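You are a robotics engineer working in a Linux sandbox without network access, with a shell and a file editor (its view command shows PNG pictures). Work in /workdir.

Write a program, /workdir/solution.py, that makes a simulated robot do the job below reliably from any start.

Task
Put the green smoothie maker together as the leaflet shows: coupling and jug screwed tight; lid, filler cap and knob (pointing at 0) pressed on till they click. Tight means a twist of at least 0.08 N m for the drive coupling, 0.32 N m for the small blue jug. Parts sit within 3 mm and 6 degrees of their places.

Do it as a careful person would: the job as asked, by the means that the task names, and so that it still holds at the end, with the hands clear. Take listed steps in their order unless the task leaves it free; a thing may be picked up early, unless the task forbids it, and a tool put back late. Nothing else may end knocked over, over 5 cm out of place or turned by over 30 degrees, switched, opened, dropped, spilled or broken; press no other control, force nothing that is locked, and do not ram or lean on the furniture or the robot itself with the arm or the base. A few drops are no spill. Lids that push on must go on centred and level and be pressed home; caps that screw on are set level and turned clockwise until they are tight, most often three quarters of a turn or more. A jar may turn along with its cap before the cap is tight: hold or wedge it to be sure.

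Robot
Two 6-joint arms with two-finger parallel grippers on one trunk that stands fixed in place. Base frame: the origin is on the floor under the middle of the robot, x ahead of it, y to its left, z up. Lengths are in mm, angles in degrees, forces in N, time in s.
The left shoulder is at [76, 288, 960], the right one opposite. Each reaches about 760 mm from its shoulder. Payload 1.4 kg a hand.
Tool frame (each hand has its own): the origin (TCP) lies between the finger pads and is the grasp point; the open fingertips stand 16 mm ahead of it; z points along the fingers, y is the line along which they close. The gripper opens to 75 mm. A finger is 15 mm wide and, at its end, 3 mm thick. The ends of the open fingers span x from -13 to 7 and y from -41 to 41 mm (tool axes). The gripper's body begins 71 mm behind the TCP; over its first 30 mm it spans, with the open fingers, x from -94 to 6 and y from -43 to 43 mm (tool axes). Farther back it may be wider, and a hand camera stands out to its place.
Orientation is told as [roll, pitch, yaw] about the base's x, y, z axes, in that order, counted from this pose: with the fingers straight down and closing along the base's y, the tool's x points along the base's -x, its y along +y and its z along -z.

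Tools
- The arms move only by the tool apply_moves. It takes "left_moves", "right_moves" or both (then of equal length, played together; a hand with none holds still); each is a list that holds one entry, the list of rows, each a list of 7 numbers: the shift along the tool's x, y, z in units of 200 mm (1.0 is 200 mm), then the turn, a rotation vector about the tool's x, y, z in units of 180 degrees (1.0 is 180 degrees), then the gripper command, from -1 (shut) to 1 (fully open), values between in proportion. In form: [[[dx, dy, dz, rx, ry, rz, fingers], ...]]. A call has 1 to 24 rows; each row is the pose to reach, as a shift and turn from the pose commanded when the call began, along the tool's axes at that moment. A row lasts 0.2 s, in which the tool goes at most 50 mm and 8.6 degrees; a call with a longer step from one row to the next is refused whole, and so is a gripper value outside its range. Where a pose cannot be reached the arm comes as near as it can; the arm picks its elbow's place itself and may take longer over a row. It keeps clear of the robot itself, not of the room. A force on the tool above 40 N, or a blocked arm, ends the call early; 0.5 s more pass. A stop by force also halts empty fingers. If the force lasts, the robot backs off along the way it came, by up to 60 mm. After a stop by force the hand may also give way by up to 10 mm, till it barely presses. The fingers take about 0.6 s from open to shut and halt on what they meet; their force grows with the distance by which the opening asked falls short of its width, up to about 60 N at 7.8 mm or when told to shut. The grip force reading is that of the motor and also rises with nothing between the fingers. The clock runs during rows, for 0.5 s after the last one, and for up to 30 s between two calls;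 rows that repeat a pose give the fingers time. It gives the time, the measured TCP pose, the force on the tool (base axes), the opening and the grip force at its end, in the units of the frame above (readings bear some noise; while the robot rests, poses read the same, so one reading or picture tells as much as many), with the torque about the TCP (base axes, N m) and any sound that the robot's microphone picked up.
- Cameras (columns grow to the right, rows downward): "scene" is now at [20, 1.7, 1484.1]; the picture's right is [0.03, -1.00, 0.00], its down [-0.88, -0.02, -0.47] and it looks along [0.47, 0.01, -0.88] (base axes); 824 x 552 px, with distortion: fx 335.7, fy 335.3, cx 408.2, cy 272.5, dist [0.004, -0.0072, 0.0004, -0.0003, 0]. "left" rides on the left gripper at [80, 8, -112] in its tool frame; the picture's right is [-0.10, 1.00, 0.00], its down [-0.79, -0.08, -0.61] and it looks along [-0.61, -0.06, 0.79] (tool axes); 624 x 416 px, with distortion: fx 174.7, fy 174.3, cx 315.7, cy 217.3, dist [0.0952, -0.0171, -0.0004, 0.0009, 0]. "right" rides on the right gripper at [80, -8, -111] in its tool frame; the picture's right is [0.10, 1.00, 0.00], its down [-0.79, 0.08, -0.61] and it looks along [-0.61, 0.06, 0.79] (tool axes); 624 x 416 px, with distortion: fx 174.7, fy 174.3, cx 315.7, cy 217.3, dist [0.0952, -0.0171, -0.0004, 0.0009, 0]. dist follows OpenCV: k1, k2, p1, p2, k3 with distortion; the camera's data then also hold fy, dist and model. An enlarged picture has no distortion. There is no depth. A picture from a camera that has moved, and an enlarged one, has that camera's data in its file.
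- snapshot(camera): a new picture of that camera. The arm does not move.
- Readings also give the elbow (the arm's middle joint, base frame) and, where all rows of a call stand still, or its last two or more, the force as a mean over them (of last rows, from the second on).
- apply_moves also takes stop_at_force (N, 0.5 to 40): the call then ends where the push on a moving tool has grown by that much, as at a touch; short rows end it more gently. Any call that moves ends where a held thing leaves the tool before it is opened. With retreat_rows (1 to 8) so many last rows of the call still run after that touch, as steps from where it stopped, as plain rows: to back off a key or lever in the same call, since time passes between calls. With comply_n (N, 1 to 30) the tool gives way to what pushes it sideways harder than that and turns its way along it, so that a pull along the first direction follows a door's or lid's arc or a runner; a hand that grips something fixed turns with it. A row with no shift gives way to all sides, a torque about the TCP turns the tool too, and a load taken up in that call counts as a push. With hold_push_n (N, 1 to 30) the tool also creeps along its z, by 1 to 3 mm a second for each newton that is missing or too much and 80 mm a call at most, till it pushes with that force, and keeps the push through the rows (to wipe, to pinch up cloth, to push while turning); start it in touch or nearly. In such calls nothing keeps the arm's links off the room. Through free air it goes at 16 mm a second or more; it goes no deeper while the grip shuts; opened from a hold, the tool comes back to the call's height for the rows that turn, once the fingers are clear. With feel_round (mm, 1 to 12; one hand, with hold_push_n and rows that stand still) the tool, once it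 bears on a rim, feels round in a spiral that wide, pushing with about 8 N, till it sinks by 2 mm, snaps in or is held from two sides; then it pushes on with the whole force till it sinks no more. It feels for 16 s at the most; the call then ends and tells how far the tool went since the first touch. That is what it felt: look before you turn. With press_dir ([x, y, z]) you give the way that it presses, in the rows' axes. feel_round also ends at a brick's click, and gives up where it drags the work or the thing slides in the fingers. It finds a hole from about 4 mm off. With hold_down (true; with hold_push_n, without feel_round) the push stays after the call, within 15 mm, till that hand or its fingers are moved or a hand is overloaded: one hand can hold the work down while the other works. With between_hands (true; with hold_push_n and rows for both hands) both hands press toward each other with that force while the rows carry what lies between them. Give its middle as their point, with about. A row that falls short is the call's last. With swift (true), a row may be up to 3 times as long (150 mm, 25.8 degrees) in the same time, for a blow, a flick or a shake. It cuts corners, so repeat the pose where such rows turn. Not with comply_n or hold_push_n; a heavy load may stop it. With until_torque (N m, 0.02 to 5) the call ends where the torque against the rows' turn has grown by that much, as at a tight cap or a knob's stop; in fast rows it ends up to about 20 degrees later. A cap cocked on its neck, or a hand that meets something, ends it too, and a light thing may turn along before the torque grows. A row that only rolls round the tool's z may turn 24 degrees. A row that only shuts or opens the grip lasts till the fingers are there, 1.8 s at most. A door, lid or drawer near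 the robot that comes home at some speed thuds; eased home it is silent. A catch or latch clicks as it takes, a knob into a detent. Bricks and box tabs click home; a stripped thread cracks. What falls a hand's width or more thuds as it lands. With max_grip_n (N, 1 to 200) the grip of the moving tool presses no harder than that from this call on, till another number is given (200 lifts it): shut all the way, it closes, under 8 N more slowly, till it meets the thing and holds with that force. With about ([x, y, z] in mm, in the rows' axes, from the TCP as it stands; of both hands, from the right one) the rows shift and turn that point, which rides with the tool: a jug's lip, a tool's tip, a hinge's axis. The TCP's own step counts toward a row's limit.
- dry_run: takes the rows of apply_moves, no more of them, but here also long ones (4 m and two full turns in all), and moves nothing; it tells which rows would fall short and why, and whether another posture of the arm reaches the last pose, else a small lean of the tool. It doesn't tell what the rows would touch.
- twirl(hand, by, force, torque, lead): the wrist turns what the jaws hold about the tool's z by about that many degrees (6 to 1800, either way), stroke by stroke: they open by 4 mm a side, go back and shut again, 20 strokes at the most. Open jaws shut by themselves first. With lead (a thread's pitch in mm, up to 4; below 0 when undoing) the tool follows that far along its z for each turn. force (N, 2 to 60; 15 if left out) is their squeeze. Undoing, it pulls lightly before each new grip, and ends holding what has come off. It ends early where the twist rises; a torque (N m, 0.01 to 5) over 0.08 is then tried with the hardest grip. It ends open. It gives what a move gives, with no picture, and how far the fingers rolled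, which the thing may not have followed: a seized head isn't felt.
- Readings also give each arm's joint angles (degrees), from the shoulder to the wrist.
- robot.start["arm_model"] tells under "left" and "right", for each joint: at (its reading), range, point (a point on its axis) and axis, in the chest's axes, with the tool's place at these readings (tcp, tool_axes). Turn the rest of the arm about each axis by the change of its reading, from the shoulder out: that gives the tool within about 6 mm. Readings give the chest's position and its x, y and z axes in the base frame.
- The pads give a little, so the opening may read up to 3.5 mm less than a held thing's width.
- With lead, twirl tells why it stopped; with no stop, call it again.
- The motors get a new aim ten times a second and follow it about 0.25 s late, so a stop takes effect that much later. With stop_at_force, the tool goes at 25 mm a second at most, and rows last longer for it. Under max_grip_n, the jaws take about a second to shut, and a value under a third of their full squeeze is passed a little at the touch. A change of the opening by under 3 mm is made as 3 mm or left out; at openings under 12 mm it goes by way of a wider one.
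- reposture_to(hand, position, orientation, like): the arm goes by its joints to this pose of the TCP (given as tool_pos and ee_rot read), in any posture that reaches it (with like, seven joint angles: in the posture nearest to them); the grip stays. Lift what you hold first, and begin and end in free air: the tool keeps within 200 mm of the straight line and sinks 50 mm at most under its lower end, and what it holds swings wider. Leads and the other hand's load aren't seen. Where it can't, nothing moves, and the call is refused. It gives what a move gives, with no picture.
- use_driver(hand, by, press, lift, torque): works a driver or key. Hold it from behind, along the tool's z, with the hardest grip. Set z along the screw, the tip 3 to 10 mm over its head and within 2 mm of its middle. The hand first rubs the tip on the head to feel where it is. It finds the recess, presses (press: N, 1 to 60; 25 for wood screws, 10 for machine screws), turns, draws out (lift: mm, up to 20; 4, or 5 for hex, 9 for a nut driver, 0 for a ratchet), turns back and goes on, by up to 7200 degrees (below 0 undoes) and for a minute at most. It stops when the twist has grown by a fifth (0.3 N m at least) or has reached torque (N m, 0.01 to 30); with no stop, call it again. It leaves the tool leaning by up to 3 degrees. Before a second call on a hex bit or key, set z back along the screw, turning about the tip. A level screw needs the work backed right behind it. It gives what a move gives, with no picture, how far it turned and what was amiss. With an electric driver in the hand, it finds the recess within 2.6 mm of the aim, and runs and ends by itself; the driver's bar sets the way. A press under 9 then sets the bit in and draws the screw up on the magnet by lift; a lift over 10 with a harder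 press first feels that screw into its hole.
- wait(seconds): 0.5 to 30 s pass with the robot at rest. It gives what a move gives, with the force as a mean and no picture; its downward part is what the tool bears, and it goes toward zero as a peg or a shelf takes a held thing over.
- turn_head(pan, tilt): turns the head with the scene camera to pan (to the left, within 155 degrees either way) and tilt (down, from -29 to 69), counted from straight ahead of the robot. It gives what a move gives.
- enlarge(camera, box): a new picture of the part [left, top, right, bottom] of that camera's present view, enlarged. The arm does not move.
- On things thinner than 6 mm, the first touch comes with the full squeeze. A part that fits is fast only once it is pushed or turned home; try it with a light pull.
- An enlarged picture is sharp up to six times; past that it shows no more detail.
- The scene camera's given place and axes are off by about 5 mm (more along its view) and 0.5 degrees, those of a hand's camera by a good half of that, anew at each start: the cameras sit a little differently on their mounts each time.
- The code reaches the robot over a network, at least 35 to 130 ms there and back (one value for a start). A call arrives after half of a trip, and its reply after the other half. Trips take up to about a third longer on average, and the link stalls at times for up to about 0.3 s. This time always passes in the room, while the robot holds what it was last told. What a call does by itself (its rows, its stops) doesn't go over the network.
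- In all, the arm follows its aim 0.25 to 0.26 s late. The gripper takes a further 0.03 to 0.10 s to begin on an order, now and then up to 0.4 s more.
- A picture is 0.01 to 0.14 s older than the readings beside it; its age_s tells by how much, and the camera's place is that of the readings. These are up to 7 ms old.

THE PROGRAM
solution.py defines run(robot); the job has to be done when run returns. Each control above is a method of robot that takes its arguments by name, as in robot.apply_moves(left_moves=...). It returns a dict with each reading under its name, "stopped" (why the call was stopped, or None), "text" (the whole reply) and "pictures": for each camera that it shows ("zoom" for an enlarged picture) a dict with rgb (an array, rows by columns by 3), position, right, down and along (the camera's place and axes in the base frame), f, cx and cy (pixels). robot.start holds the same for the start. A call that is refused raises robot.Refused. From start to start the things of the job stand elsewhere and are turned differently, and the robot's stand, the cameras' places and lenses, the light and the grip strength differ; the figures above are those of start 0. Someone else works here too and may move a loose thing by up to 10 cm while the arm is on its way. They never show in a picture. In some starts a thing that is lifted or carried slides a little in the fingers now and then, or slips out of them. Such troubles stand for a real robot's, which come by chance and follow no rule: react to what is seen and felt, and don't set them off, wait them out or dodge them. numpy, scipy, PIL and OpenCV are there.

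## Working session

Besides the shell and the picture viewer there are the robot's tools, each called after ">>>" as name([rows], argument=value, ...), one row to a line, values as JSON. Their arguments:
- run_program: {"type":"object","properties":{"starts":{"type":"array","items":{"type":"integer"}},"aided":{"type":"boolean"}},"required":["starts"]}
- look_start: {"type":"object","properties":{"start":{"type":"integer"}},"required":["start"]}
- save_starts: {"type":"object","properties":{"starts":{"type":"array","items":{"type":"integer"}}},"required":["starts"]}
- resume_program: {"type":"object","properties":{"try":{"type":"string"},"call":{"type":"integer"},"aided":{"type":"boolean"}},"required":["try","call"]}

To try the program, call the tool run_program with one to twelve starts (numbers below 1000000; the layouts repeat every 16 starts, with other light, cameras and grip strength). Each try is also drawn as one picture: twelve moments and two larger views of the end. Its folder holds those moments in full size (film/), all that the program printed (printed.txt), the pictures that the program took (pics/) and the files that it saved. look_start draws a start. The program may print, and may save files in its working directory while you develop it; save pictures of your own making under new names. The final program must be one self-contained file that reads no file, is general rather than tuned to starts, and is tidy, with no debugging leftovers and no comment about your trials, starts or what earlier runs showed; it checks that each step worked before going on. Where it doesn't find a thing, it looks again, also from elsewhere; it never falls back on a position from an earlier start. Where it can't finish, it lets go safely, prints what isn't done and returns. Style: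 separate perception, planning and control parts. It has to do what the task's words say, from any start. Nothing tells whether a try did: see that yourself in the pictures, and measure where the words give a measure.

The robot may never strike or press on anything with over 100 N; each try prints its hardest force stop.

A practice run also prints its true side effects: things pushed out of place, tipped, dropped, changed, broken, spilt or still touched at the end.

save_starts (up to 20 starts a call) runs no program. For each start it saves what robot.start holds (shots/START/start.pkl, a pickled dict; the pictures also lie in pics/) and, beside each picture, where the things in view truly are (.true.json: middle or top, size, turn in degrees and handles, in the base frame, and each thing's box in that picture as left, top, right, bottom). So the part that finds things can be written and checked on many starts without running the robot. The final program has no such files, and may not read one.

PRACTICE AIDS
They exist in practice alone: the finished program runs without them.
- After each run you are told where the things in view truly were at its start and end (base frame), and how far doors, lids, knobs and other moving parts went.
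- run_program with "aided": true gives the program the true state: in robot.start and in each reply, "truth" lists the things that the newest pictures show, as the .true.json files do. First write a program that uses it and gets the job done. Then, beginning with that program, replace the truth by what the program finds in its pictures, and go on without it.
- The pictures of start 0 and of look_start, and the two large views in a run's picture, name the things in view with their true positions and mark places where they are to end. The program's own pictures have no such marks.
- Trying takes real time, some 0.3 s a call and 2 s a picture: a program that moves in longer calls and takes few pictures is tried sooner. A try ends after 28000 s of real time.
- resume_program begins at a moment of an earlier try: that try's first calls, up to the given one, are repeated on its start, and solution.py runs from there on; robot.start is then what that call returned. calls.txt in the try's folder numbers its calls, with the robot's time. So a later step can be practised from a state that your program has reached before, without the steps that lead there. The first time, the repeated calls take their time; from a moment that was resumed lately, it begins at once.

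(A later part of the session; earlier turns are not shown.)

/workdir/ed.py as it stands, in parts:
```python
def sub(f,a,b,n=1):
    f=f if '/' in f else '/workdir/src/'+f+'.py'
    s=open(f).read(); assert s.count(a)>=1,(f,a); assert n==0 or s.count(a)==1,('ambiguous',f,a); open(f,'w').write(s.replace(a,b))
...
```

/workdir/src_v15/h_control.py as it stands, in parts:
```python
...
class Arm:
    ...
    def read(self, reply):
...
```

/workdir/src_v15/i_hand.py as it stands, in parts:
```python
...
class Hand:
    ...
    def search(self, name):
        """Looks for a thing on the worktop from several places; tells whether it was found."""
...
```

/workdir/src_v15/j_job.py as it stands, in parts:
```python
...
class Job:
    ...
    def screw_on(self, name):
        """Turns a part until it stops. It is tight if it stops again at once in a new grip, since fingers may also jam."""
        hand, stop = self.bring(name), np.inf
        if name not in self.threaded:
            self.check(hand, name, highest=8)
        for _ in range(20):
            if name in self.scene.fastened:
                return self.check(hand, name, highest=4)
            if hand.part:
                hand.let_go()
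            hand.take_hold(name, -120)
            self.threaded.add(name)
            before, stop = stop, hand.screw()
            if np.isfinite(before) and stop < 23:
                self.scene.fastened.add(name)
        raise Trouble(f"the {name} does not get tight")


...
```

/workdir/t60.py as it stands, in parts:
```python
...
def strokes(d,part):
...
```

```bash
cd /workdir && sed -n 640,900p runs/063_start317/log.txt | cut -c1-190 | grep -v "^ *look\|^ *fit" | head -150; grep -n "def screw" -A45 src/i_hand.py
```

```text
turn 67 hand -66.2 T 0.07 0 [ 0.7 -0.1 -0.7] 11.  -1. 833.] yaw -8.0 tilt 0 base -177
  #487 t500.3 apply  l rows 3 p[512.7   9.9 844.3] F[-0.8  1.4  0.3] T[-0.13, 0.17, 0.05] w28.6/54 
turn 75 hand -74.1 T 0.05 0 [ 0.6 -0.  -1. ] 1.  -1. 833.] yaw -16.0 tilt 0 base -177
  #488 t501.5 apply  l rows 3 p[513.3  10.1 844.8] F[-0.6  0.6  1.1] T[-0.11, 0.25, 0.05] w28.6/54 
turn 83 hand -82.6 T 0.05 0 [ 1.   0.1 -1.2] 1.  -1. 833.] yaw -25.0 tilt 0 base -177
  #489 t502.7 apply  l rows 3 p[513.    9.2 845.3] F[-0.2  0.3  1.6] T[-0.04, 0.26, 0.02] w28.6/54 
turn 91 hand -89.7 T 0.02 0 [ 0.5 -0.9 -1.4] 1.  -1. 832.] yaw -32.0 tilt 0 base -177
  #490 t503.9 apply  l rows 3 p[514.1   9.5 846.5] F[-3.   0.5  0.5] T[-0.1, 0.08, 0.04] w28.4/54 
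turn 99 hand -98.5 T 0.05 0 [ 1.2 -0.5 -1.3] 1.  -1. 832.] yaw -41.0 tilt 0 base -177
  #491 t505.0 apply  l rows 3 p[514.5   9.3 847.6] F[ 1.9 -0.1 -0.9] T[0.06, 0.3, 0.03] w28.4/54 
turn 107 hand -106.1 T 0.02 0 [ 1.3 -0.6 -1.1] 1.  -1. 832.] yaw -49.0 tilt 0 base -177
  #492 t506.0 apply  l rows 2 p[515.5   9.5 847.8] F[-0.5 -0.1  0.6] T[0.05, 0.19, 0.02] w28.4/54 
turn 110 hand -109.4 T 0.02 0 [ 2.1 -0.4 -1.4] 1.  -1. 832.] yaw -52.0 tilt 0 base -177
  #493 t506.8 apply  l rows 1 p[515.    7.9 848.3] F[-3.   2.4  1.4] T[-0.06, -0.39, 0.0] w28.4/54 
  #494 t507.8 apply  l rows 1 p[515.    8.1 848.3] F[ 0.3 -0.3  0.5] T[-0.03, 0.02, -0.02] w46.4/0 
  #495 t509.0 apply  l rows 3 p[513.9   7.8 862.9] F[ 0.2  0.1 -0.6] T[0.03, -0.03, 0.0] w46.4/0 
  #496 t509.8 apply  l rows 1 p[513.6   8.  863.9] F[ 2.3 -0.9 -0.1] T[-0.01, -0.03, 0.0] w46.4/0 
stroke plan coupling (np.float64(144.34144141791415), (np.int64(20), np.int64(35), 0))
  #497 t515.6 apply  l rows 24 p[497.9  12.  881.1] F[-1.1  0.2  0.6] T[-0.03, 0.03, -0.03] w46.4/0 
  #498 t518.2 apply  l rows 10 p[510.    6.2 873.4] F[ 2.4 -2.   0.5] T[0.03, -0.01, 0.0] w46.4/0 
  #500 t519.1 apply  l rows 1 p[509.4   5.8 872.6] F[ 1.3 -0.3 -0.4] T[-0.02, 0.06, -0.02] w46.4/0 
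  #502 t520.2 apply  l rows 1 p[510.5   6.4 867.1] F[ 0.  -0.1  0. ] T[0.03, 0.03, -0.04] w46.4/0 
  #504 t521.6 apply  l rows 3 p[512.5   5.4 858.2] F[-0.2  0.6  0.1] T[-0.02, -0.01, -0.01] w46.4/0 
  #505 t522.6 apply  l rows 1 p[511.6   3.9 858. ] F[-2.6  2.7 -0.3] T[-0.01, -0.01, 0.0] w46.4/0 
  #506 t523.6 apply  l rows 2 p[511.9   5.9 854.1] F[ 1.9 -1.8  0. ] T[-0.02, 0.01, 0.01] w46.4/0 
  #507 t524.4 apply  l rows 1 p[510.5   6.3 846.9] F[-2.7  3.  -0.4] T[-0.02, 0.03, 0.04] w46.4/0 
  #508 t525.2 apply  l rows 1 p[511.7   6.3 845.5] F[-2.2  1.8 -0.3] T[0.0, 0.0, 0.04] w46.4/0 
  #509 t525.9 apply  l rows 1 p[511.7   6.1 846. ] F[-1.2  0.4 -0.3] T[0.0, -0.01, 0.01] w46.4/0 
reach coupling [ 0.8 -0.8 -0. ]
  #510 t527.4 apply {'max_grip_n': 200} l rows 1 p[511.6   6.  846. ] F[-2.2  1.3 -0.1] T[-0.02, -0.05, 0.0] w27.6/54 
  #512 t528.6 apply  l rows 2 p[512.4   8.2 845.6] F[ 1.7 -1.1  3. ] T[-0.15, -0.08, 0.01] w27.5/54 
turn 3 hand -2.4 T 0.02 0 [-0.   0.2 -0.2] 1.  -1. 832.] yaw -54.0 tilt 0 base -177
  #513 t529.8 apply  l rows 3 p[511.9   8.3 844.7] F[ 1.4 -1.6  3. ] T[-0.14, -0.05, 0.01] w27.5/54 
turn 11 hand -10.4 T 0.02 0 [-0.2 -0.  -0.2] 1.  -1. 832.] yaw -62.0 tilt 0 base -177
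  #514 t531.0 apply  l rows 3 p[512.    8.8 844.1] F[ 0.8 -1.8  3.7] T[0.02, 0.01, 0.04] w27.4/54 
turn 19 hand -18.5 T 0.05 0 [ 0.1  0.2 -0. ] 1.  -1. 832.] yaw -69.0 tilt 0 base -177
  #515 t532.2 apply  l rows 3 p[511.7   9.2 843.5] F[ 0.7 -1.3  3.4] T[0.0, -0.04, -0.01] w27.4/54 
turn 27 hand -26.4 T -0.00 0 [-0.1  0.3 -0.1] 1.  -1. 832.] yaw -77.0 tilt 0 base -177
  #516 t533.4 apply  l rows 3 p[511.8   9.5 843.4] F[ 2.3 -1.6  2.9] T[0.07, 0.04, 0.03] w27.4/54 
turn 35 hand -34.5 T 0.03 0 [0.1 0.3 0.2] 1.  -1. 832.] yaw -84.0 tilt 0 base -177
  #517 t534.6 apply  l rows 3 p[511.8   9.6 843. ] F[-0.2  1.   1.1] T[-0.18, 0.03, 0.09] w27.2/54 
turn 43 hand -42.3 T 0.09 0 [ 0.2  0.2 -0. ] 1.  -1. 832.] yaw -92.0 tilt 0 base -177
  #518 t535.8 apply  l rows 3 p[511.9   9.8 842.8] F[ 1.6 -1.2  2.9] T[0.0, -0.03, 0.06] w27.2/54 
turn 51 hand -49.9 T 0.06 0 [ 0.3  0.1 -0.1] 1.  -1. 832.] yaw -99.0 tilt 0 base -177
  #519 t537.0 apply  l rows 3 p[512.2   9.8 842.6] F[-2.8 -0.4  0.1] T[0.05, -0.05, 0.07] w27.1/54 
turn 59 hand -58.0 T 0.08 0 [ 0.5 -0.1 -0.5] .  -1. 832.] yaw -106.0 tilt 0 base -177
  #520 t538.2 apply  l rows 3 p[512.3   9.9 842.8] F[-2.6  2.4  1.3] T[-0.02, 0.0, 0.25] w27.0/54 
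turn 67 hand -65.6 T 0.25 1 [ 0.4 -0.2 -0.8] .  -1. 832.] yaw -113.0 tilt 0 base -177
  #521 t539.2 apply  l rows 2 p[512.6  10.1 843. ] F[-3.   0.5  1.9] T[0.02, -0.11, 0.38] w26.9/54 
  #522 t540.4 apply  l rows 3 p[512.6  10.1 843. ] F[-2.4  0.2  2.4] T[0.0, -0.02, 0.36] w26.9/54 
turn 70 hand -67.5 T 0.36 2 [ 0.7 -0.  -0.7] .  -1. 832.] yaw -113.0 tilt 0 base -177
  #523 t541.1 apply  l rows 1 p[511.8   8.5 843.5] F[-2.1  0.9  0.4] T[-0.01, -0.13, 0.01] w26.9/54 
  #524 t542.1 apply  l rows 1 p[511.9   8.5 843.5] F[-1.9  1.  -0.9] T[0.01, 0.03, -0.01] w45.8/0 
  #525 t543.3 apply  l rows 3 p[511.8   8.3 862.1] F[-0.4 -0.1 -0.3] T[-0.05, -0.02, -0.01] w45.8/0 
stroke plan coupling (np.float64(144.17888918499168), (np.int64(20), np.int64(35), 0))
  #526 t548.6 apply  l rows 22 p[511.    4.  878.3] F[-1.2  1.1  0.6] T[0.01, 0.02, -0.04] w45.8/0 
  #528 t549.7 apply  l rows 1 p[513.1   6.5 870.3] F[ 2.6 -3.   0.6] T[0.01, 0.03, 0.02] w45.8/0 
  #530 t550.6 apply  l rows 1 p[512.5   6.6 868.9] F[ 0.  -1.3  0.5] T[0.02, 0.03, 0.01] w45.8/0 
  #532 t552.0 apply  l rows 3 p[511.2   8.3 850.6] F[0.  0.4 0.7] T[0.02, 0.05, -0.01] w45.8/0 
  #533 t552.8 apply  l rows 1 p[511.3   6.6 844.5] F[ 1.6 -1.8  0.7] T[-0.01, 0.01, 0.02] w45.8/0 
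  #534 t553.5 apply  l rows 1 p[509.7   9.2 846.8] F[-1.3  0.3 -0.9] T[0.0, -0.03, 0.01] w45.8/0 
  #535 t554.3 apply  l rows 1 p[511.7   6.7 847.4] F[ 0.6 -0.3  1. ] T[0.07, 0.0, 0.02] w45.8/0 
  #536 t555.1 apply  l rows 1 p[511.7   6.9 847.2] F[-2.1  2.1 -0.1] T[-0.03, 0.01, -0.02] w45.8/0 
  #537 t555.9 apply  l rows 1 p[511.6   6.9 847.1] F[-0.7  0.4  0.7] T[-0.01, -0.02, -0.04] w45.8/0 
  #538 t556.7 apply  l rows 1 p[511.7   7.1 847.2] F[-2.3  2.3 -1.1] T[-0.07, -0.03, 0.02] w45.8/0 
reach coupling [ 0.3 -0.4  1. ]
  #539 t557.7 apply {'max_grip_n': 200} l rows 1 p[512.    6.4 848.2] F[-0.4  1.3  0.3] T[-0.05, -0.04, -0.06] w28.7/54 
  #541 t558.9 apply  l rows 2 p[512.1   8.2 847.7] F[ 0.5 -2.5  4.6] T[0.0, -0.03, 0.34] w28.6/54 
turn 3 hand -1.2 T 0.35 1 [ 0.  -0.2 -0.3] .  -1. 832.] yaw -113.0 tilt 0 base -177
  #542 t559.9 apply  l rows 2 p[512.6   8.3 846.9] F[ 0.5 -1.2  3.2] T[-0.03, -0.07, 0.32] w28.6/55 
turn 6 hand -4.1 T 0.32 2 [ 0.7 -0.3 -0.7] .  -1. 832.] yaw -113.0 tilt 0 base -177
  #543 t560.9 apply  l rows 2 p[513.7   8.5 847.4] F[ 3.2 -2.5  3.4] T[-0.02, 0.02, -0.04] w27.5/54 
turn 9 hand -8.5 T -0.03 1 [ 1.8 -0.1  0.1] .  -1. 832.] yaw -113.0 tilt 0 base -177
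  #544 t562.1 apply  l rows 3 p[514.7   8.7 845.8] F[-1.6  0.7  2.6] T[-0.11, -0.08, 0.23] w26.8/54 
turn 17 hand -15.2 T 0.23 2 [ 3.2 -0.3 -0.7] .  -1. 832.] yaw -113.0 tilt 0 base -177
  #545 t563.1 apply  l rows 2 p[514.9   8.9 845.9] F[ 0.9 -1.6  3. ] T[-0.05, -0.04, 0.27] w26.8/54 
turn 20 hand -17.6 T 0.27 3 [ 3.4 -0.2 -0.3] .  -1. 832.] yaw -113.0 tilt 0 base -177
  #546 t564.0 apply  l rows 2 p[515.2   9.1 845.5] F[ 0.9 -1.6  1.4] T[-0.06, -0.04, 0.41] w26.8/54 
  #547 t565.2 apply  l rows 3 p[515.2   9.  845.5] F[ 1.1 -1.1  1.6] T[-0.09, -0.1, 0.33] w26.8/54 
turn 23 hand -20.4 T 0.33 4 [ 3.8 -0.3 -0.5] .  -1. 832.] yaw -113.0 tilt 0 base -177
  #548 t566.0 apply  l rows 1 p[515.7   8.8 845.4] F[-2.9  2.2  0.1] T[-0.02, -0.04, 0.03] w26.8/54 
  #549 t567.0 apply  l rows 1 p[514.9   7.9 845.9] F[-0.1 -0.3  0.1] T[-0.02, 0.01, 0.03] w45.8/0 
  #550 t568.2 apply  l rows 3 p[515.9   8.9 863.9] F[-0.1  0.7 -0.5] T[-0.01, -0.05, 0.02] w45.8/0 
stroke plan coupling (np.float64(144.47978542889211), (np.int64(20), np.int64(35), 0))
  #551 t570.5 apply  l rows 7 p[510.4   6.3 871.9] F[-1.3  1.9  0.4] T[-0.01, 0.0, -0.03] w45.8/0 
  #553 t572.2 apply  l rows 4 p[510.4   4.4 849.9] F[0.4 0.2 0.2] T[0.02, 0.05, 0.04] w45.8/0 
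  #554 t573.0 apply  l rows 1 p[510.9   5.7 847.2] F[-2.8  3.4 -0.2] T[-0.01, 0.0, -0.03] w45.8/0 
  #555 t573.9 apply  l rows 1 p[509.9   6.1 845.5] F[ 0.8 -2.1 -0.1] T[-0.03, 0.04, 0.01] w45.8/0 
  #556 t574.7 apply  l rows 1 p[510.5   7.8 845.9] F[-0.9  1.4 -0.3] T[0.0, -0.03, 0.04] w45.8/0 
reach coupling [-0.9  0.6 -0.3]
  #557 t576.1 apply {'max_grip_n': 200} l rows 1 p[511.1   6.3 846.7] F[-1.7  0.7 -0.3] T[-0.02, -0.04, -0.05] w28.7/54 
  #559 t577.5 apply  l rows 2 p[511.    7.7 845.9] F[-1.3  0.6  3.4] T[0.0, -0.07, 0.39] w28.6/53 
  #560 t578.7 apply  l rows 3 p[511.2   7.8 846.1] F[ 0.7 -0.8  1.1] T[-0.01, -0.05, 0.26] w28.6/54 
turn 3 hand -1.5 T 0.27 1 [-0.1 -0.4 -0.5] .  -1. 832.] yaw -113.0 tilt 0 base -177
  #561 t579.7 apply  l rows 2 p[511.7   8.4 846. ] F[ 1.  -2.7  3.1] T[-0.01, -0.02, 0.25] w28.6/53 
turn 6 hand -4.4 T 0.26 2 [ 0.5  0.1 -0.3] .  -1. 832.] yaw -113.0 tilt 0 base -177
  #562 t580.7 apply  l rows 2 p[511.9   8.5 845.6] F[ 1.  -1.8  2.6] T[-0.1, -0.06, 0.16] w28.2/51 
turn 9 hand -7.8 T 0.17 1 [ 0.9  0.  -0.3] .  -1. 832.] yaw -113.0 tilt 0 base -177
  #563 t581.7 apply  l rows 2 p[511.9   8.1 845.5] F[ 2.5 -3.5  2.8] T[0.02, 0.0, 0.08] w27.8/49 
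turn 12 hand -11.2 T 0.10 0 [ 1.  -0.6 -0.1] .  -1. 832.] yaw -113.0 tilt 0 base -177
  #564 t582.9 apply  l rows 3 p[511.6   8.7 843.9] F[-1.1  0.   3. ] T[-0.01, -0.06, 0.27] w26.9/45 
turn 20 hand -18.3 T 0.27 1 [ 0.8 -0.4 -1.1] .  -1. 832.] yaw -113.0 tilt 0 base -177
  #565 t583.9 apply  l rows 2 p[511.9   8.9 843.8] F[ 1.6 -2.   2. ] T[-0.06, -0.01, 0.51] w27.0/45 
  #566 t585.0 apply  l rows 3 p[511.9   9.  843.8] F[ 0.7 -2.1  1.5] T[0.15, -0.1, 0.49] w27.0/45 
turn 23 hand -20.3 T 0.50 2 [ 1.2 -0.3 -1. ] .  -1. 832.] yaw -113.0 tilt 0 base -177
  #567 t585.8 apply  l rows 1 p[511.7   7.5 843.9] F[-1.   1.6  0.4] T[0.05, -0.05, 0.03] w27.0/45 
  #568 t586.8 apply  l rows 1 p[511.4   7.  844. ] F[-0.7  0.6  0.1] T[0.0, -0.01, -0.02] w46.0/0 
  #569 t588.0 apply  l rows 3 p[511.9   7.9 862.2] F[-0.2  0.6 -1.1] T[0.0, -0.04, -0.01] w46.0/0 
stroke plan coupling (np.float64(144.00924389587638), (np.int64(20), np.int64(35), 0))
  #570 t590.3 apply  l rows 7 p[510.5   5.  873.3] F[0.7 0.1 0.1] T[0.0, 0.04, -0.03] w46.0/0 
  #572 t591.4 apply  l rows 1 p[511.    7.9 862.8] F[1.3 0.1 0.9] T[0.0, 0.05, -0.02] w46.0/0 
  #574 t592.6 apply  l rows 2 p[511.9   7.5 852.1] F[ 1.5 -2.3  0.9] T[0.03, 0.02, 0.0] w46.0/0 
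  #575 t593.4 apply  l rows 1 p[510.6   6.5 844.3] F[-2.1  2.5 -0.4] T[-0.02, -0.03, -0.01] w46.0/0 
  #576 t594.2 apply  l rows 1 p[509.8   7.6 844.3] F[ 3.7 -2.3 -0.8] T[-0.01, 0.0, 0.02] w46.0/0 
  #577 t595.0 apply  l rows 1 p[511.2   6.4 846.9] F[-0.9 -0.1 -0.3] T[-0.01, 0.04, 0.01] w46.0/0 
  #578 t595.8 apply  l rows 1 p[511.1   6.  847.2] F[ 0.4  0.  -0.5] T[-0.01, 0.0, 0.03] w46.0/0 
reach coupling [ 0.5 -0.6  0.9]
  #579 t597.2 apply {'max_grip_n': 200} l rows 1 p[511.2   6.1 847.2] F[-1.3  0.6 -0.3] T[-0.07, -0.03, -0.09] w28.7/54 
  #581 t598.5 apply  l rows 2 p[511.4   7.7 847.3] F[ 2.  -4.   2.4] T[0.07, 0.02, 0.36] w28.6/54 
  #582 t599.7 apply  l rows 3 p[511.5   8.1 846.9] F[ 0.6 -2.2  1.2] T[-0.01, -0.04, 0.21] w28.6/54 
turn 3 hand -1.5 T 0.22 1 [-0.1 -0.  -0.2] .  -1. 832.] yaw -113.0 tilt 0 base -177
  #583 t600.6 apply  l rows 2 p[511.9   8.2 846.6] F[ 1.7 -1.8  3.6] T[-0.06, -0.03, 0.27] w28.6/53 
turn 6 hand -4.5 T 0.28 2 [ 0.4 -0.1 -0.2] .  -1. 832.] yaw -113.0 tilt 0 base -177
  #584 t601.6 apply  l rows 2 p[512.1   8.5 845.9] F[ 1.3 -1.7  2.2] T[-0.11, -0.09, 0.2] w28.3/52 
turn 9 hand -7.3 T 0.21 1 [ 0.7  0.  -0.6] .  -1. 832.] yaw -113.0 tilt 0 base -177
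  #585 t602.6 apply  l rows 2 p[512.5   8.7 845.7] F[ 1.8 -1.6  3.3] T[-0.15, -0.05, 0.0] w27.8/50 
turn 12 hand -11.1 T 0.01 0 [ 1.2  0.2 -0.4] .  -1. 832.] yaw -113.0 tilt 0 base -177
  #586 t603.8 apply  l rows 3 p[512.9   7.6 844.6] F[-0.4 -0.8  1.2] T[-0.11, -0.03, 0.3] w26.9/44 
turn 20 hand -18.2 T 0.30 1 [ 1.8 -1.5 -0.8] .  -1. 832.] yaw -113.0 tilt 0 base -177
  #587 t604.8 apply  l rows 2 p[514.3   9.  844.7] F[ 2.8 -2.8  1.3] T[0.01, 0.03, 0.44] w26.9/44 
  #588 t606.0 apply  l rows 3 p[514.    8.8 844.4] F[ 1.6 -3.2  1.7] T[0.13, 0.01, 0.38] w26.9/44 
turn 23 hand -20.6 T 0.39 2 [ 3.  -0.4 -0.8] .  -1. 832.] yaw -113.0 tilt 0 base -177
  #589 t606.8 apply  l rows 1 p[513.9   7.4 844.4] F[-2.1  1.8 -0.3] T[0.09, 0.0, 0.14] w26.9/44 
  #590 t607.8 apply  l rows 1 p[514.2   7.  845.4] F[-0.8  1.5  0.1] T[0.0, -0.01, 0.01] w45.8/0 
  #591 t608.9 apply  l rows 3 p[514.9   6.  863.1] F[-0.1  0.2 -0.5] T[0.01, 0.02, 0.01] w45.8/0 
stroke plan coupling (np.float64(144.1548459353258), (np.int64(20), np.int64(35), 0))
  #592 t611.3 apply  l rows 7 p[510.5   4.7 871.3] F[-1.3  3.4  0.2] T[-0.03, 0.01, -0.01] w45.8/0 
  #594 t613.0 apply  l rows 4 p[511.4   5.7 853.2] F[ 0.4 -1.1  1.1] T[0.01, 0.04, -0.01] w45.8/0 
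  #595 t613.8 apply  l rows 1 p[510.4   6.3 845.4] F[-1.6  1.9  0.5] T[-0.02, -0.02, 0.04] w45.8/0 
  #596 t614.5 apply  l rows 1 p[512.5   6.8 850.3] F[-0.3 -0.1 -1.1] T[-0.02, 0.03, -0.02] w45.8/0 
  #597 t615.3 apply  l rows 1 p[510.6   6.2 847.7] F[ 1.5 -1.7  1.2] T[0.02, 0.04, -0.04] w45.8/0 
  #598 t616.1 apply  l rows 1 p[511.2   5.8 843.9] F[ 2.2 -1.2 -0.4] T[0.02, 0.04, 0.0] w45.8/0 
  #599 t616.9 apply  l rows 1 p[511.6   6.9 843.7] F[-0.1  0.1  0.9] T[0.01, -0.03, -0.01] w45.8/0 
  #600 t617.7 apply  l rows 1 p[511.8   6.9 843.8] F[-0.9  0.   0.7] T[0.0, 0.0, 0.0] w45.8/0 
reach coupling [ 0.6 -0.3 -2.4]
  #601 t618.7 apply {'max_grip_n': 200} l rows 1 p[511.9   6.3 844. ] F[-1.2  1.1 -0.1] T[-0.07, -0.06, -0.05] w28.8/54 
  #603 t620.0 apply  l rows 2 p[512.4   8.2 843.3] F[-2.6  1.4  1.6] T[0.11, -0.01, 0.26] w28.7/54 
turn 3 hand -1.2 T 0.25 1 [ 0.1  0.2 -0.6] .  -1. 832.] yaw -113.0 tilt 0 base -177
  #604 t621.0 apply  l rows 2 p[512.5   8.4 843.2] F[ 0.5 -1.4  3. ] T[-0.22, -0.1, 0.24] w28.6/54 
turn 6 hand -3.8 T 0.25 2 [ 0.4  0.3 -0.4] .  -1. 832.] yaw -113.0 tilt 0 base -177
410:    def screw(self):
411-        """Turns the held part clockwise for one stroke; gives the angle at which it stopped, or infinity if it ran free.
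412-
413-        Where the fingers or the base give way first, a firm resistance over four steps counts as a stop too.
414-        """
415-        start, axis, (firm, hard) = self.arm.pose, self.part_pose.p, THREADS[self.part]
416-        stroke = -self.planner.free_way(self.part, self.scene, self.grasp, -120)
417-        turned, torque, resisted = 0.0, firm, 0
418-        while turned < stroke:
419-            step = min(stroke - turned, 3.0 if torque > 0.7 * firm else 8.0)
420-            self.turn_about(start, axis, -turned, -turned - step, 2.0)
421-            turned, torque = turned + step, self.resistance(axis)
422-            if torque > hard:
423-                self.arm.rest()
424-                torque = self.resistance(axis)
425-            resisted = resisted + 1 if torque > firm else max(0, resisted - 1)
426-            log('turn %.0f' % turned, 'hand %.1f' % rot_vector(self.arm.pose.R @ start.R.T)[2], 'T %.2f' % torque, resisted, self.part_pose.p - axis, self.arm.robot.tinfo(self.part)[-30:], 'base %.0f' % self.arm.robot.true('base').yaw if self.arm.robot.true('base') else '')  # dev
427-            if torque > hard or resisted == 4:
428-                return turned
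429-        return np.inf
```

```bash
cd /workdir && grep -n -i "trial\|start [0-9]\|earlier run\|debug\|truth\|TODO\|open(\|pickle\|np.load\|imwrite\|log(" solution.py | head; python3 - <<'E'
from ed import *
sub('j_job', 'stop < 23:', 'stop < 24:')
E
grep -n "stop < 2" src/j_job.py; ./build.sh harness.py dev_run.py && python3 -c "import solution"
```

```text
475:            level = np.log(cv2.GaussianBlur(self.rgb.astype(np.float32), (0, 0), 0.9) + 25)
1289:    def trial(self, grip, part, grasp):
1893:            with self.planner.trial(grip, self.scene.things[grip.name], choice[0]):
213:            if np.isfinite(before) and stop < 24:
built 2483
```

>>> run_program(starts=[352,353,354,355,356,357,358,359,360,361,362,363])

```text
start 352: the program ran to its end; ended at 898 s after 722 calls; force stops 0; side effects: none; picture: runs/065_start352/film.png
truly, at the start (base frame, mm): green motor base middle [425.0, -21.0, 792.0], turned -56.0 degrees; jug foot middle [306.0, 281.0, 760.0], turned 83.0 degrees; sealing ring middle [352.0, 182.0, 754.0], turned -45.0 degrees; speed knob middle [183.0, 162.0, 753.0], turned -115.0 degrees; drive coupling middle [285.0, 115.0, 750.0], turned -45.0 degrees; small blue jug middle [730.0, -208.0, 819.0], turned 144.0 degrees; small black lid middle [569.0, -201.0, 759.0], turned -36.0 degrees; yellow filler cap middle [685.0, -318.0, 758.0], turned -36.0 degrees; baking tray middle [282.0, 197.0, 746.0], turned -45.0 degrees; leaflet middle [632.0, 345.0, 873.0], turned -34.0 degrees
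truly, at the end (base frame, mm): green motor base middle [428.0, -28.0, 792.0], turned -66.0 degrees; jug foot middle [461.0, -13.0, 848.0], turned 114.0 degrees; sealing ring middle [462.0, -12.0, 854.0], turned -146.0 degrees; speed knob middle [375.0, -52.0, 783.0], turned -65.0 degrees; drive coupling middle [460.0, -13.0, 838.0], turned -50.0 degrees; small blue jug middle [452.0, 6.0, 931.0], turned -65.0 degrees; small black lid middle [461.0, -13.0, 1011.0], turned -11.0 degrees; yellow filler cap middle [461.0, -13.0, 1032.0], turned -1.0 degrees; baking tray middle [282.0, 197.0, 746.0], turned -45.0 degrees; leaflet middle [632.0, 345.0, 873.0], turned -34.0 degrees
The smoothie maker is put together.

start 353: the program ran to its end; ended at 792 s after 665 calls; force stops 0; side effects: none; picture: runs/065_start353/film.png
truly, at the start (base frame, mm): green motor base middle [609.0, -7.0, 792.0], turned -86.0 degrees; jug foot middle [592.0, 282.0, 760.0], turned 75.0 degrees; sealing ring middle [575.0, 179.0, 754.0], turned -87.0 degrees; speed knob middle [454.0, 260.0, 753.0], turned -32.0 degrees; drive coupling middle [480.0, 173.0, 750.0], turned -87.0 degrees; small blue jug middle [614.0, -336.0, 819.0], turned 96.0 degrees; small black lid middle [510.0, -213.0, 759.0], turned -84.0 degrees; yellow filler cap middle [503.0, -378.0, 758.0], turned -84.0 degrees; baking tray middle [563.0, -285.0, 746.0], turned -84.0 degrees; baking tray middle [531.0, 236.0, 746.0], turned -87.0 degrees
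truly, at the end (base frame, mm): green motor base middle [480.0, -4.0, 792.0], turned -89.0 degrees; jug foot middle [516.0, -3.0, 848.0], turned 91.0 degrees; sealing ring middle [516.0, -3.0, 854.0], turned -110.0 degrees; speed knob middle [421.0, -6.0, 783.0], turned -89.0 degrees; drive coupling middle [515.0, -3.0, 838.0], turned -101.0 degrees; small blue jug middle [515.0, 19.0, 931.0], turned -89.0 degrees; small black lid middle [516.0, -3.0, 1011.0], turned -58.0 degrees; yellow filler cap middle [516.0, -3.0, 1032.0], turned -38.0 degrees; baking tray middle [531.0, 236.0, 746.0], turned -87.0 degrees; baking tray middle [563.0, -285.0, 746.0], turned -84.0 degrees
The smoothie maker is put together.

start 354: the program ran to its end; ended at 813 s after 706 calls; force stops 0; side effects: none; picture: runs/065_start354/film.png
truly, at the start (base frame, mm): green motor base middle [458.0, 6.0, 792.0], turned 139.0 degrees; jug foot middle [295.0, 265.0, 760.0], turned 131.0 degrees; sealing ring middle [351.0, 162.0, 754.0], turned -42.0 degrees; speed knob middle [210.0, 117.0, 753.0], turned -124.0 degrees; drive coupling middle [287.0, 92.0, 750.0], turned -42.0 degrees; small blue jug middle [703.0, -198.0, 819.0], turned 136.0 degrees; small black lid middle [544.0, -168.0, 759.0], turned -44.0 degrees; yellow filler cap middle [643.0, -300.0, 758.0], turned -44.0 degrees; baking tray middle [280.0, 173.0, 746.0], turned -42.0 degrees; leaflet middle [554.0, 344.0, 873.0], turned -60.0 degrees
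truly, at the end (base frame, mm): green motor base middle [458.0, 7.0, 792.0], turned 139.0 degrees; jug foot middle [435.0, -20.0, 848.0], turned 138.0 degrees; sealing ring middle [434.0, -20.0, 854.0], turned -118.0 degrees; speed knob middle [497.0, 51.0, 783.0], turned 139.0 degrees; drive coupling middle [435.0, -20.0, 838.0], turned -28.0 degrees; small blue jug middle [450.0, -34.0, 931.0], turned 137.0 degrees; small black lid middle [435.0, -20.0, 1011.0], turned -24.0 degrees; yellow filler cap middle [435.0, -20.0, 1032.0], turned -10.0 degrees; baking tray middle [280.0, 173.0, 746.0], turned -42.0 degrees; leaflet middle [554.0, 344.0, 873.0], turned -60.0 degrees
The smoothie maker is put together.

start 355: the program ran to its end; ended at 876 s after 739 calls; force stops 0; side effects: none; picture: runs/065_start355/film.png
truly, at the start (base frame, mm): green motor base middle [411.0, -28.0, 792.0], turned 132.0 degrees; jug foot middle [278.0, 299.0, 760.0], turned 128.0 degrees; sealing ring middle [355.0, 177.0, 754.0], turned -43.0 degrees; speed knob middle [220.0, 129.0, 753.0], turned -93.0 degrees; drive coupling middle [290.0, 108.0, 750.0], turned -43.0 degrees; small blue jug middle [730.0, -171.0, 819.0], turned 140.0 degrees; small black lid middle [569.0, -155.0, 759.0], turned -40.0 degrees; yellow filler cap middle [679.0, -278.0, 758.0], turned -40.0 degrees; baking tray middle [284.0, 190.0, 746.0], turned -43.0 degrees; leaflet middle [562.0, 325.0, 873.0], turned -47.0 degrees
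truly, at the end (base frame, mm): green motor base middle [411.0, -28.0, 792.0], turned 131.0 degrees; jug foot middle [384.0, -50.0, 848.0], turned 131.0 degrees; sealing ring middle [384.0, -51.0, 854.0], turned -119.0 degrees; speed knob middle [455.0, 11.0, 783.0], turned 132.0 degrees; drive coupling middle [384.0, -51.0, 838.0], turned -52.0 degrees; small blue jug middle [398.0, -66.0, 931.0], turned 131.0 degrees; small black lid middle [384.0, -50.0, 1011.0], turned -19.0 degrees; yellow filler cap middle [384.0, -50.0, 1032.0], turned -4.0 degrees; baking tray middle [284.0, 190.0, 746.0], turned -43.0 degrees; leaflet middle [562.0, 325.0, 873.0], turned -47.0 degrees
coupling: the coupling is not where it was
The smoothie maker is put together.

start 356: the program ran to its end; ended at 828 s after 728 calls; force stops 0; side effects: none; picture: runs/065_start356/film.png
truly, at the start (base frame, mm): green motor base middle [499.0, -116.0, 792.0], turned -96.0 degrees; jug foot middle [518.0, 157.0, 760.0], turned 171.0 degrees; sealing ring middle [546.0, 71.0, 754.0], turned -88.0 degrees; speed knob middle [444.0, 247.0, 753.0], turned -107.0 degrees; drive coupling middle [451.0, 67.0, 750.0], turned -88.0 degrees; small blue jug middle [601.0, -466.0, 819.0], turned 95.0 degrees; small black lid middle [499.0, -340.0, 759.0], turned -85.0 degrees; yellow filler cap middle [489.0, -505.0, 758.0], turned -85.0 degrees; baking tray middle [551.0, -414.0, 746.0], turned -85.0 degrees; baking tray middle [504.0, 129.0, 746.0], turned -88.0 degrees
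truly, at the end (base frame, mm): green motor base middle [474.0, -82.0, 792.0], turned -96.0 degrees; jug foot middle [509.0, -86.0, 848.0], turned 84.0 degrees; sealing ring middle [509.0, -86.0, 854.0], turned -116.0 degrees; speed knob middle [416.0, -76.0, 783.0], turned -97.0 degrees; drive coupling middle [509.0, -85.0, 838.0], turned -99.0 degrees; small blue jug middle [511.0, -65.0, 931.0], turned -97.0 degrees; small black lid middle [509.0, -86.0, 1011.0], turned -54.0 degrees; yellow filler cap middle [509.0, -86.0, 1032.0], turned -35.0 degrees; baking tray middle [551.0, -414.0, 746.0], turned -85.0 degrees
The smoothie maker is put together.

start 357: the program ran to its end; ended at 900 s after 835 calls; force stops 0; side effects: none; picture: runs/065_start357/film.png
truly, at the start (base frame, mm): green motor base middle [481.0, -99.0, 792.0], turned -88.0 degrees; jug foot middle [617.0, 226.0, 760.0], turned 60.0 degrees; sealing ring middle [578.0, 80.0, 754.0], turned -90.0 degrees; speed knob middle [512.0, 155.0, 753.0], turned 109.0 degrees; drive coupling middle [483.0, 80.0, 750.0], turned -90.0 degrees; small blue jug middle [564.0, -461.0, 819.0], turned 92.0 degrees; small black lid middle [470.0, -330.0, 759.0], turned -88.0 degrees; yellow filler cap middle [450.0, -494.0, 758.0], turned -88.0 degrees; baking tray middle [517.0, -406.0, 746.0], turned -88.0 degrees
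truly, at the end (base frame, mm): green motor base middle [480.0, -96.0, 792.0], turned -91.0 degrees; jug foot middle [516.0, -98.0, 848.0], turned 89.0 degrees; sealing ring middle [517.0, -98.0, 854.0], turned -117.0 degrees; speed knob middle [422.0, -95.0, 783.0], turned -91.0 degrees; drive coupling middle [516.0, -97.0, 838.0], turned -114.0 degrees; small blue jug middle [517.0, -76.0, 931.0], turned -91.0 degrees; small black lid middle [516.0, -98.0, 1011.0], turned -58.0 degrees; yellow filler cap middle [516.0, -98.0, 1032.0], turned -38.0 degrees; baking tray middle [517.0, -406.0, 746.0], turned -88.0 degrees
coupling: the coupling is not where it was
The smoothie maker is put together.

start 358: the program ran to its end; ended at 776 s after 662 calls; force stops 0; side effects: none; picture: runs/065_start358/film.png
truly, at the start (base frame, mm): green motor base middle [512.0, -16.0, 792.0], turned -74.0 degrees; jug foot middle [569.0, 348.0, 760.0], turned 132.0 degrees; sealing ring middle [528.0, 180.0, 754.0], turned -90.0 degrees; speed knob middle [423.0, 336.0, 753.0], turned 1.0 degrees; drive coupling middle [433.0, 180.0, 750.0], turned -90.0 degrees; small blue jug middle [498.0, -355.0, 819.0], turned 90.0 degrees; small black lid middle [408.0, -221.0, 759.0], turned -90.0 degrees; yellow filler cap middle [383.0, -384.0, 758.0], turned -90.0 degrees; baking tray middle [453.0, -299.0, 746.0], turned -90.0 degrees; baking tray middle [488.0, 240.0, 746.0], turned -90.0 degrees
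truly, at the end (base frame, mm): green motor base middle [437.0, -8.0, 792.0], turned -79.0 degrees; jug foot middle [472.0, -1.0, 848.0], turned 101.0 degrees; sealing ring middle [472.0, -1.0, 854.0], turned -131.0 degrees; speed knob middle [380.0, -20.0, 783.0], turned -79.0 degrees; drive coupling middle [472.0, -2.0, 838.0], turned -106.0 degrees; small blue jug middle [468.0, 20.0, 931.0], turned -79.0 degrees; small black lid middle [472.0, -1.0, 1011.0], turned -65.0 degrees; yellow filler cap middle [472.0, -1.0, 1032.0], turned -40.0 degrees; baking tray middle [453.0, -299.0, 746.0], turned -90.0 degrees; baking tray middle [489.0, 240.0, 746.0], turned -90.0 degrees
The smoothie maker is put together.

start 359: the program ran to its end; ended at 805 s after 722 calls; force stops 0; side effects: none; picture: runs/065_start359/film.png
truly, at the start (base frame, mm): green motor base middle [528.0, -18.0, 792.0], turned -97.0 degrees; jug foot middle [542.0, 311.0, 760.0], turned 28.0 degrees; sealing ring middle [574.0, 174.0, 754.0], turned -88.0 degrees; speed knob middle [438.0, 225.0, 753.0], turned 137.0 degrees; drive coupling middle [479.0, 171.0, 750.0], turned -88.0 degrees; small blue jug middle [570.0, -326.0, 819.0], turned 91.0 degrees; small black lid middle [477.0, -194.0, 759.0], turned -89.0 degrees; yellow filler cap middle [455.0, -357.0, 758.0], turned -89.0 degrees; baking tray middle [533.0, 232.0, 746.0], turned -88.0 degrees; baking tray middle [524.0, -271.0, 746.0], turned -89.0 degrees
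truly, at the end (base frame, mm): green motor base middle [488.0, 3.0, 792.0], turned -102.0 degrees; jug foot middle [523.0, -4.0, 848.0], turned 78.0 degrees; sealing ring middle [524.0, -5.0, 854.0], turned -110.0 degrees; speed knob middle [431.0, 15.0, 783.0], turned -102.0 degrees; drive coupling middle [523.0, -4.0, 838.0], turned -101.0 degrees; small blue jug middle [528.0, 16.0, 931.0], turned -104.0 degrees; small black lid middle [523.0, -4.0, 1011.0], turned -70.0 degrees; yellow filler cap middle [523.0, -4.0, 1032.0], turned -44.0 degrees; baking tray middle [524.0, -271.0, 746.0], turned -89.0 degrees; baking tray middle [533.0, 232.0, 746.0], turned -88.0 degrees
The smoothie maker is put together.

start 360: the program ran to its end; ended at 812 s after 737 calls; force stops 0; side effects: none; picture: runs/065_start360/film.png
truly, at the start (base frame, mm): green motor base middle [542.0, 43.0, 792.0], turned -83.0 degrees; jug foot middle [578.0, 350.0, 760.0], turned -70.0 degrees; sealing ring middle [578.0, 230.0, 754.0], turned -90.0 degrees; speed knob middle [489.0, 318.0, 753.0], turned 73.0 degrees; drive coupling middle [483.0, 230.0, 750.0], turned -90.0 degrees; small blue jug middle [612.0, -314.0, 819.0], turned 82.0 degrees; small black lid middle [542.0, -168.0, 759.0], turned -98.0 degrees; yellow filler cap middle [494.0, -326.0, 758.0], turned -98.0 degrees; baking tray middle [538.0, 290.0, 746.0], turned -90.0 degrees; baking tray middle [575.0, -252.0, 746.0], turned -98.0 degrees
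truly, at the end (base frame, mm): green motor base middle [471.0, -7.0, 792.0], turned -87.0 degrees; jug foot middle [507.0, -5.0, 848.0], turned -87.0 degrees; sealing ring middle [507.0, -5.0, 854.0], turned -112.0 degrees; speed knob middle [413.0, -10.0, 783.0], turned -86.0 degrees; drive coupling middle [507.0, -5.0, 838.0], turned -104.0 degrees; small blue jug middle [507.0, 16.0, 931.0], turned -89.0 degrees; small black lid middle [507.0, -5.0, 1011.0], turned -82.0 degrees; yellow filler cap middle [507.0, -5.0, 1032.0], turned -63.0 degrees; baking tray middle [538.0, 290.0, 746.0], turned -90.0 degrees
The smoothie maker is put together.

start 361: the program ran to its end; ended at 876 s after 738 calls; force stops 0; side effects: none; picture: runs/065_start361/film.png
truly, at the start (base frame, mm): green motor base middle [582.0, -69.0, 792.0], turned 95.0 degrees; jug foot middle [598.0, 254.0, 760.0], turned -40.0 degrees; sealing ring middle [552.0, 120.0, 754.0], turned -96.0 degrees; speed knob middle [455.0, 320.0, 753.0], turned -125.0 degrees; drive coupling middle [457.0, 130.0, 750.0], turned -96.0 degrees; small blue jug middle [617.0, -389.0, 819.0], turned 104.0 degrees; small black lid middle [497.0, -280.0, 759.0], turned -76.0 degrees; yellow filler cap middle [512.0, -444.0, 758.0], turned -76.0 degrees; baking tray middle [559.0, -345.0, 746.0], turned -76.0 degrees; baking tray middle [518.0, 184.0, 746.0], turned -96.0 degrees
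truly, at the end (base frame, mm): green motor base middle [460.0, -80.0, 792.0], turned 122.0 degrees; jug foot middle [430.0, -98.0, 848.0], turned -59.0 degrees; sealing ring middle [430.0, -97.0, 854.0], turned -124.0 degrees; speed knob middle [510.0, -50.0, 783.0], turned 120.0 degrees; drive coupling middle [430.0, -99.0, 838.0], turned -116.0 degrees; small blue jug middle [441.0, -116.0, 931.0], turned 120.0 degrees; small black lid middle [430.0, -98.0, 1011.0], turned -46.0 degrees; yellow filler cap middle [430.0, -98.0, 1032.0], turned -26.0 degrees; baking tray middle [559.0, -345.0, 746.0], turned -76.0 degrees
The smoothie maker is put together.

start 362: the program ran to its end; ended at 761 s after 660 calls; force stops 0; side effects: none; picture: runs/065_start362/film.png
truly, at the start (base frame, mm): green motor base middle [505.0, -4.0, 792.0], turned -85.0 degrees; jug foot middle [559.0, 310.0, 760.0], turned -172.0 degrees; sealing ring middle [528.0, 180.0, 754.0], turned -90.0 degrees; speed knob middle [421.0, 314.0, 753.0], turned -131.0 degrees; drive coupling middle [433.0, 180.0, 750.0], turned -90.0 degrees; small blue jug middle [568.0, -336.0, 819.0], turned 93.0 degrees; small black lid middle [472.0, -205.0, 759.0], turned -87.0 degrees; yellow filler cap middle [454.0, -369.0, 758.0], turned -87.0 degrees; baking tray middle [488.0, 240.0, 746.0], turned -90.0 degrees; baking tray middle [520.0, -281.0, 746.0], turned -87.0 degrees
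truly, at the end (base frame, mm): green motor base middle [431.0, -3.0, 792.0], turned -88.0 degrees; jug foot middle [467.0, -3.0, 848.0], turned 92.0 degrees; sealing ring middle [466.0, -3.0, 854.0], turned -114.0 degrees; speed knob middle [373.0, -5.0, 783.0], turned -89.0 degrees; drive coupling middle [467.0, -2.0, 838.0], turned -104.0 degrees; small blue jug middle [467.0, 19.0, 931.0], turned -89.0 degrees; small black lid middle [467.0, -3.0, 1011.0], turned -64.0 degrees; yellow filler cap middle [467.0, -3.0, 1032.0], turned -43.0 degrees; baking tray middle [488.0, 240.0, 746.0], turned -90.0 degrees; baking tray middle [520.0, -281.0, 746.0], turned -87.0 degrees
The smoothie maker is put together.

start 363: the program ran to its end; ended at 900 s after 755 calls; force stops 0; side effects: none; picture: runs/065_start363/film.png
truly, at the start (base frame, mm): green motor base middle [492.0, -121.0, 792.0], turned -82.0 degrees; jug foot middle [568.0, 185.0, 760.0], turned 5.0 degrees; sealing ring middle [560.0, 82.0, 754.0], turned -88.0 degrees; speed knob middle [431.0, 264.0, 753.0], turned 93.0 degrees; drive coupling middle [465.0, 79.0, 750.0], turned -88.0 degrees; small blue jug middle [552.0, -441.0, 819.0], turned 83.0 degrees; small black lid middle [478.0, -297.0, 759.0], turned -97.0 degrees; yellow filler cap middle [434.0, -456.0, 758.0], turned -97.0 degrees; baking tray middle [518.0, 141.0, 746.0], turned -88.0 degrees; baking tray middle [514.0, -380.0, 746.0], turned -97.0 degrees
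truly, at the end (base frame, mm): green motor base middle [471.0, -76.0, 792.0], turned -95.0 degrees; jug foot middle [506.0, -81.0, 848.0], turned -96.0 degrees; sealing ring middle [507.0, -81.0, 854.0], turned -124.0 degrees; speed knob middle [413.0, -71.0, 783.0], turned -95.0 degrees; drive coupling middle [507.0, -79.0, 838.0], turned -97.0 degrees; small blue jug middle [509.0, -59.0, 931.0], turned -96.0 degrees; small black lid middle [506.0, -81.0, 1011.0], turned -67.0 degrees; yellow filler cap middle [506.0, -81.0, 1032.0], turned -42.0 degrees; baking tray middle [514.0, -380.0, 746.0], turned -97.0 degrees
ring: the ring does not sit right
The smoothie maker is put together.
```

```bash
cd /workdir && grep -n "THREADS" -A2 src/b_parts.py src/i_hand.py src/g_plan.py | head -12; python3 - <<'E'
import re,glob
for d in sorted(glob.glob('runs/065_start*')):
    L=open(d+'/log.txt').read().split('\n')
    part=None; strokes={}
    for l in L:
        m=re.match(r'stroke plan (\w+)',l)
        if m: part=m.group(1); strokes.setdefault(part,[]).append([])
        m=re.match(r'turn (\d+) hand (\S+) T (\S+) (\d)',l)
        if m and part: strokes[part][-1].append((int(m.group(1)),float(m.group(3))))
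    out=[]
    for p,s in strokes.items():
        s=[x for x in s if x]
        out.append('%s n%d last: %s'%(p,len(s),' | '.join('%d deg max %.2f end %.2f'%(x[-1][0],max(t for _,t in x),x[-1][1]) for x in s[-2:])))
    snd=[re.sub(r'.*?(#\d+).*','\\1',l)+':'+l[-60:] for l in L if re.search(r'click|snap|crack|thud|pop',l)]
    print(d[-3:],'; '.join(out), 'sounds',len(snd))
E
grep -h -i "click\|snap\|crack\|thud\|pop" runs/065_start363/log.txt | cut -c1-260 | grep -v snapshot | head -20
```

```text
src/i_hand.py:9:THREADS = {"coupling": (0.22, 0.36), "jug": (0.45, 0.8)}
src/i_hand.py-10-
src/i_hand.py-11-
--
src/i_hand.py:415:        start, axis, (firm, hard) = self.arm.pose, self.part_pose.p, THREADS[self.part]
src/i_hand.py-416-        stroke = -self.planner.free_way(self.part, self.scene, self.grasp, -120)
src/i_hand.py-417-        turned, torque, resisted = 0.0, firm, 0
352 coupling n8 last: 6 deg max 0.42 end 0.42 | 3 deg max 0.37 end 0.37; jug n5 last: 31 deg max 0.64 end 0.54 | 12 deg max 0.84 end 0.84 sounds 3
353 coupling n8 last: 52 deg max 0.40 end 0.40 | 12 deg max 0.35 end 0.31; jug n4 last: 82 deg max 0.70 end 0.70 | 12 deg max 0.99 end 0.99; cap n0 last:  sounds 3
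354 coupling n8 last: 9 deg max 0.55 end 0.55 | 3 deg max 0.42 end 0.42; jug n5 last: 20 deg max 0.76 end 0.76 | 6 deg max 0.96 end 0.96 sounds 3
355 coupling n8 last: 12 deg max 0.64 end 0.64 | 9 deg max 0.46 end 0.46; jug n4 last: 87 deg max 0.78 end 0.73 | 12 deg max 0.71 end 0.71 sounds 3
356 coupling n9 last: 86 deg max 0.41 end 0.41 | 3 deg max 0.47 end 0.47; jug n5 last: 23 deg max 0.66 end 0.66 | 9 deg max 0.86 end 0.86 sounds 3
357 coupling n12 last: 39 deg max 0.54 end 0.54 | 3 deg max 0.53 end 0.53; jug n5 last: 26 deg max 0.78 end 0.78 | 9 deg max 0.96 end 0.96 sounds 3
358 coupling n8 last: 25 deg max 0.50 end 0.50 | 23 deg max 0.32 end 0.32; jug n5 last: 34 deg max 0.68 end 0.65 | 15 deg max 0.91 end 0.91 sounds 3
359 knob n0 last: ; coupling n7 last: 120 deg max 0.41 end 0.41 | 12 deg max 0.60 end 0.60; jug n5 last: 18 deg max 0.57 end 0.57 | 9 deg max 0.94 end 0.94 sounds 3
360 coupling n8 last: 25 deg max 0.42 end 0.42 | 23 deg max 0.35 end 0.32; jug n5 last: 24 deg max 0.82 end 0.82 | 3 deg max 0.82 end 0.82 sounds 3
361 coupling n8 last: 59 deg max 0.46 end 0.46 | 9 deg max 0.44 end 0.44; jug n4 last: 31 deg max 0.67 end 0.67 | 15 deg max 0.70 end 0.70 sounds 3
362 coupling n8 last: 19 deg max 0.55 end 0.55 | 6 deg max 0.40 end 0.40; jug n5 last: 21 deg max 0.61 end 0.61 | 15 deg max 0.75 end 0.75 sounds 3
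363 coupling n11 last: 51 deg max 0.43 end 0.43 | 3 deg max 0.52 end 0.52; jug n4 last: 79 deg max 0.60 end 0.60 | 15 deg max 0.70 end 0.70 sounds 3
  #139 t182.6 apply  l rows 2 p[408.3 -81.  791.4] F[ 1.  -0.9 17. ] T[-0.18, -0.07, -0.04] w30.8/54 heard: snap
  #704 t842.0 apply  r rows 2 p[ 500.7  -70.1 1039.2] F[-0.7 -1.8 18. ] T[0.26, -0.07, 0.04] w50.4/54 heard: snap
  #744 t884.4 apply  r rows 2 p[ 500.6  -72.9 1055. ] F[-1.  -0.6  8.5] T[0.17, -0.26, 0.0] w42.2/54 heard: snap
```

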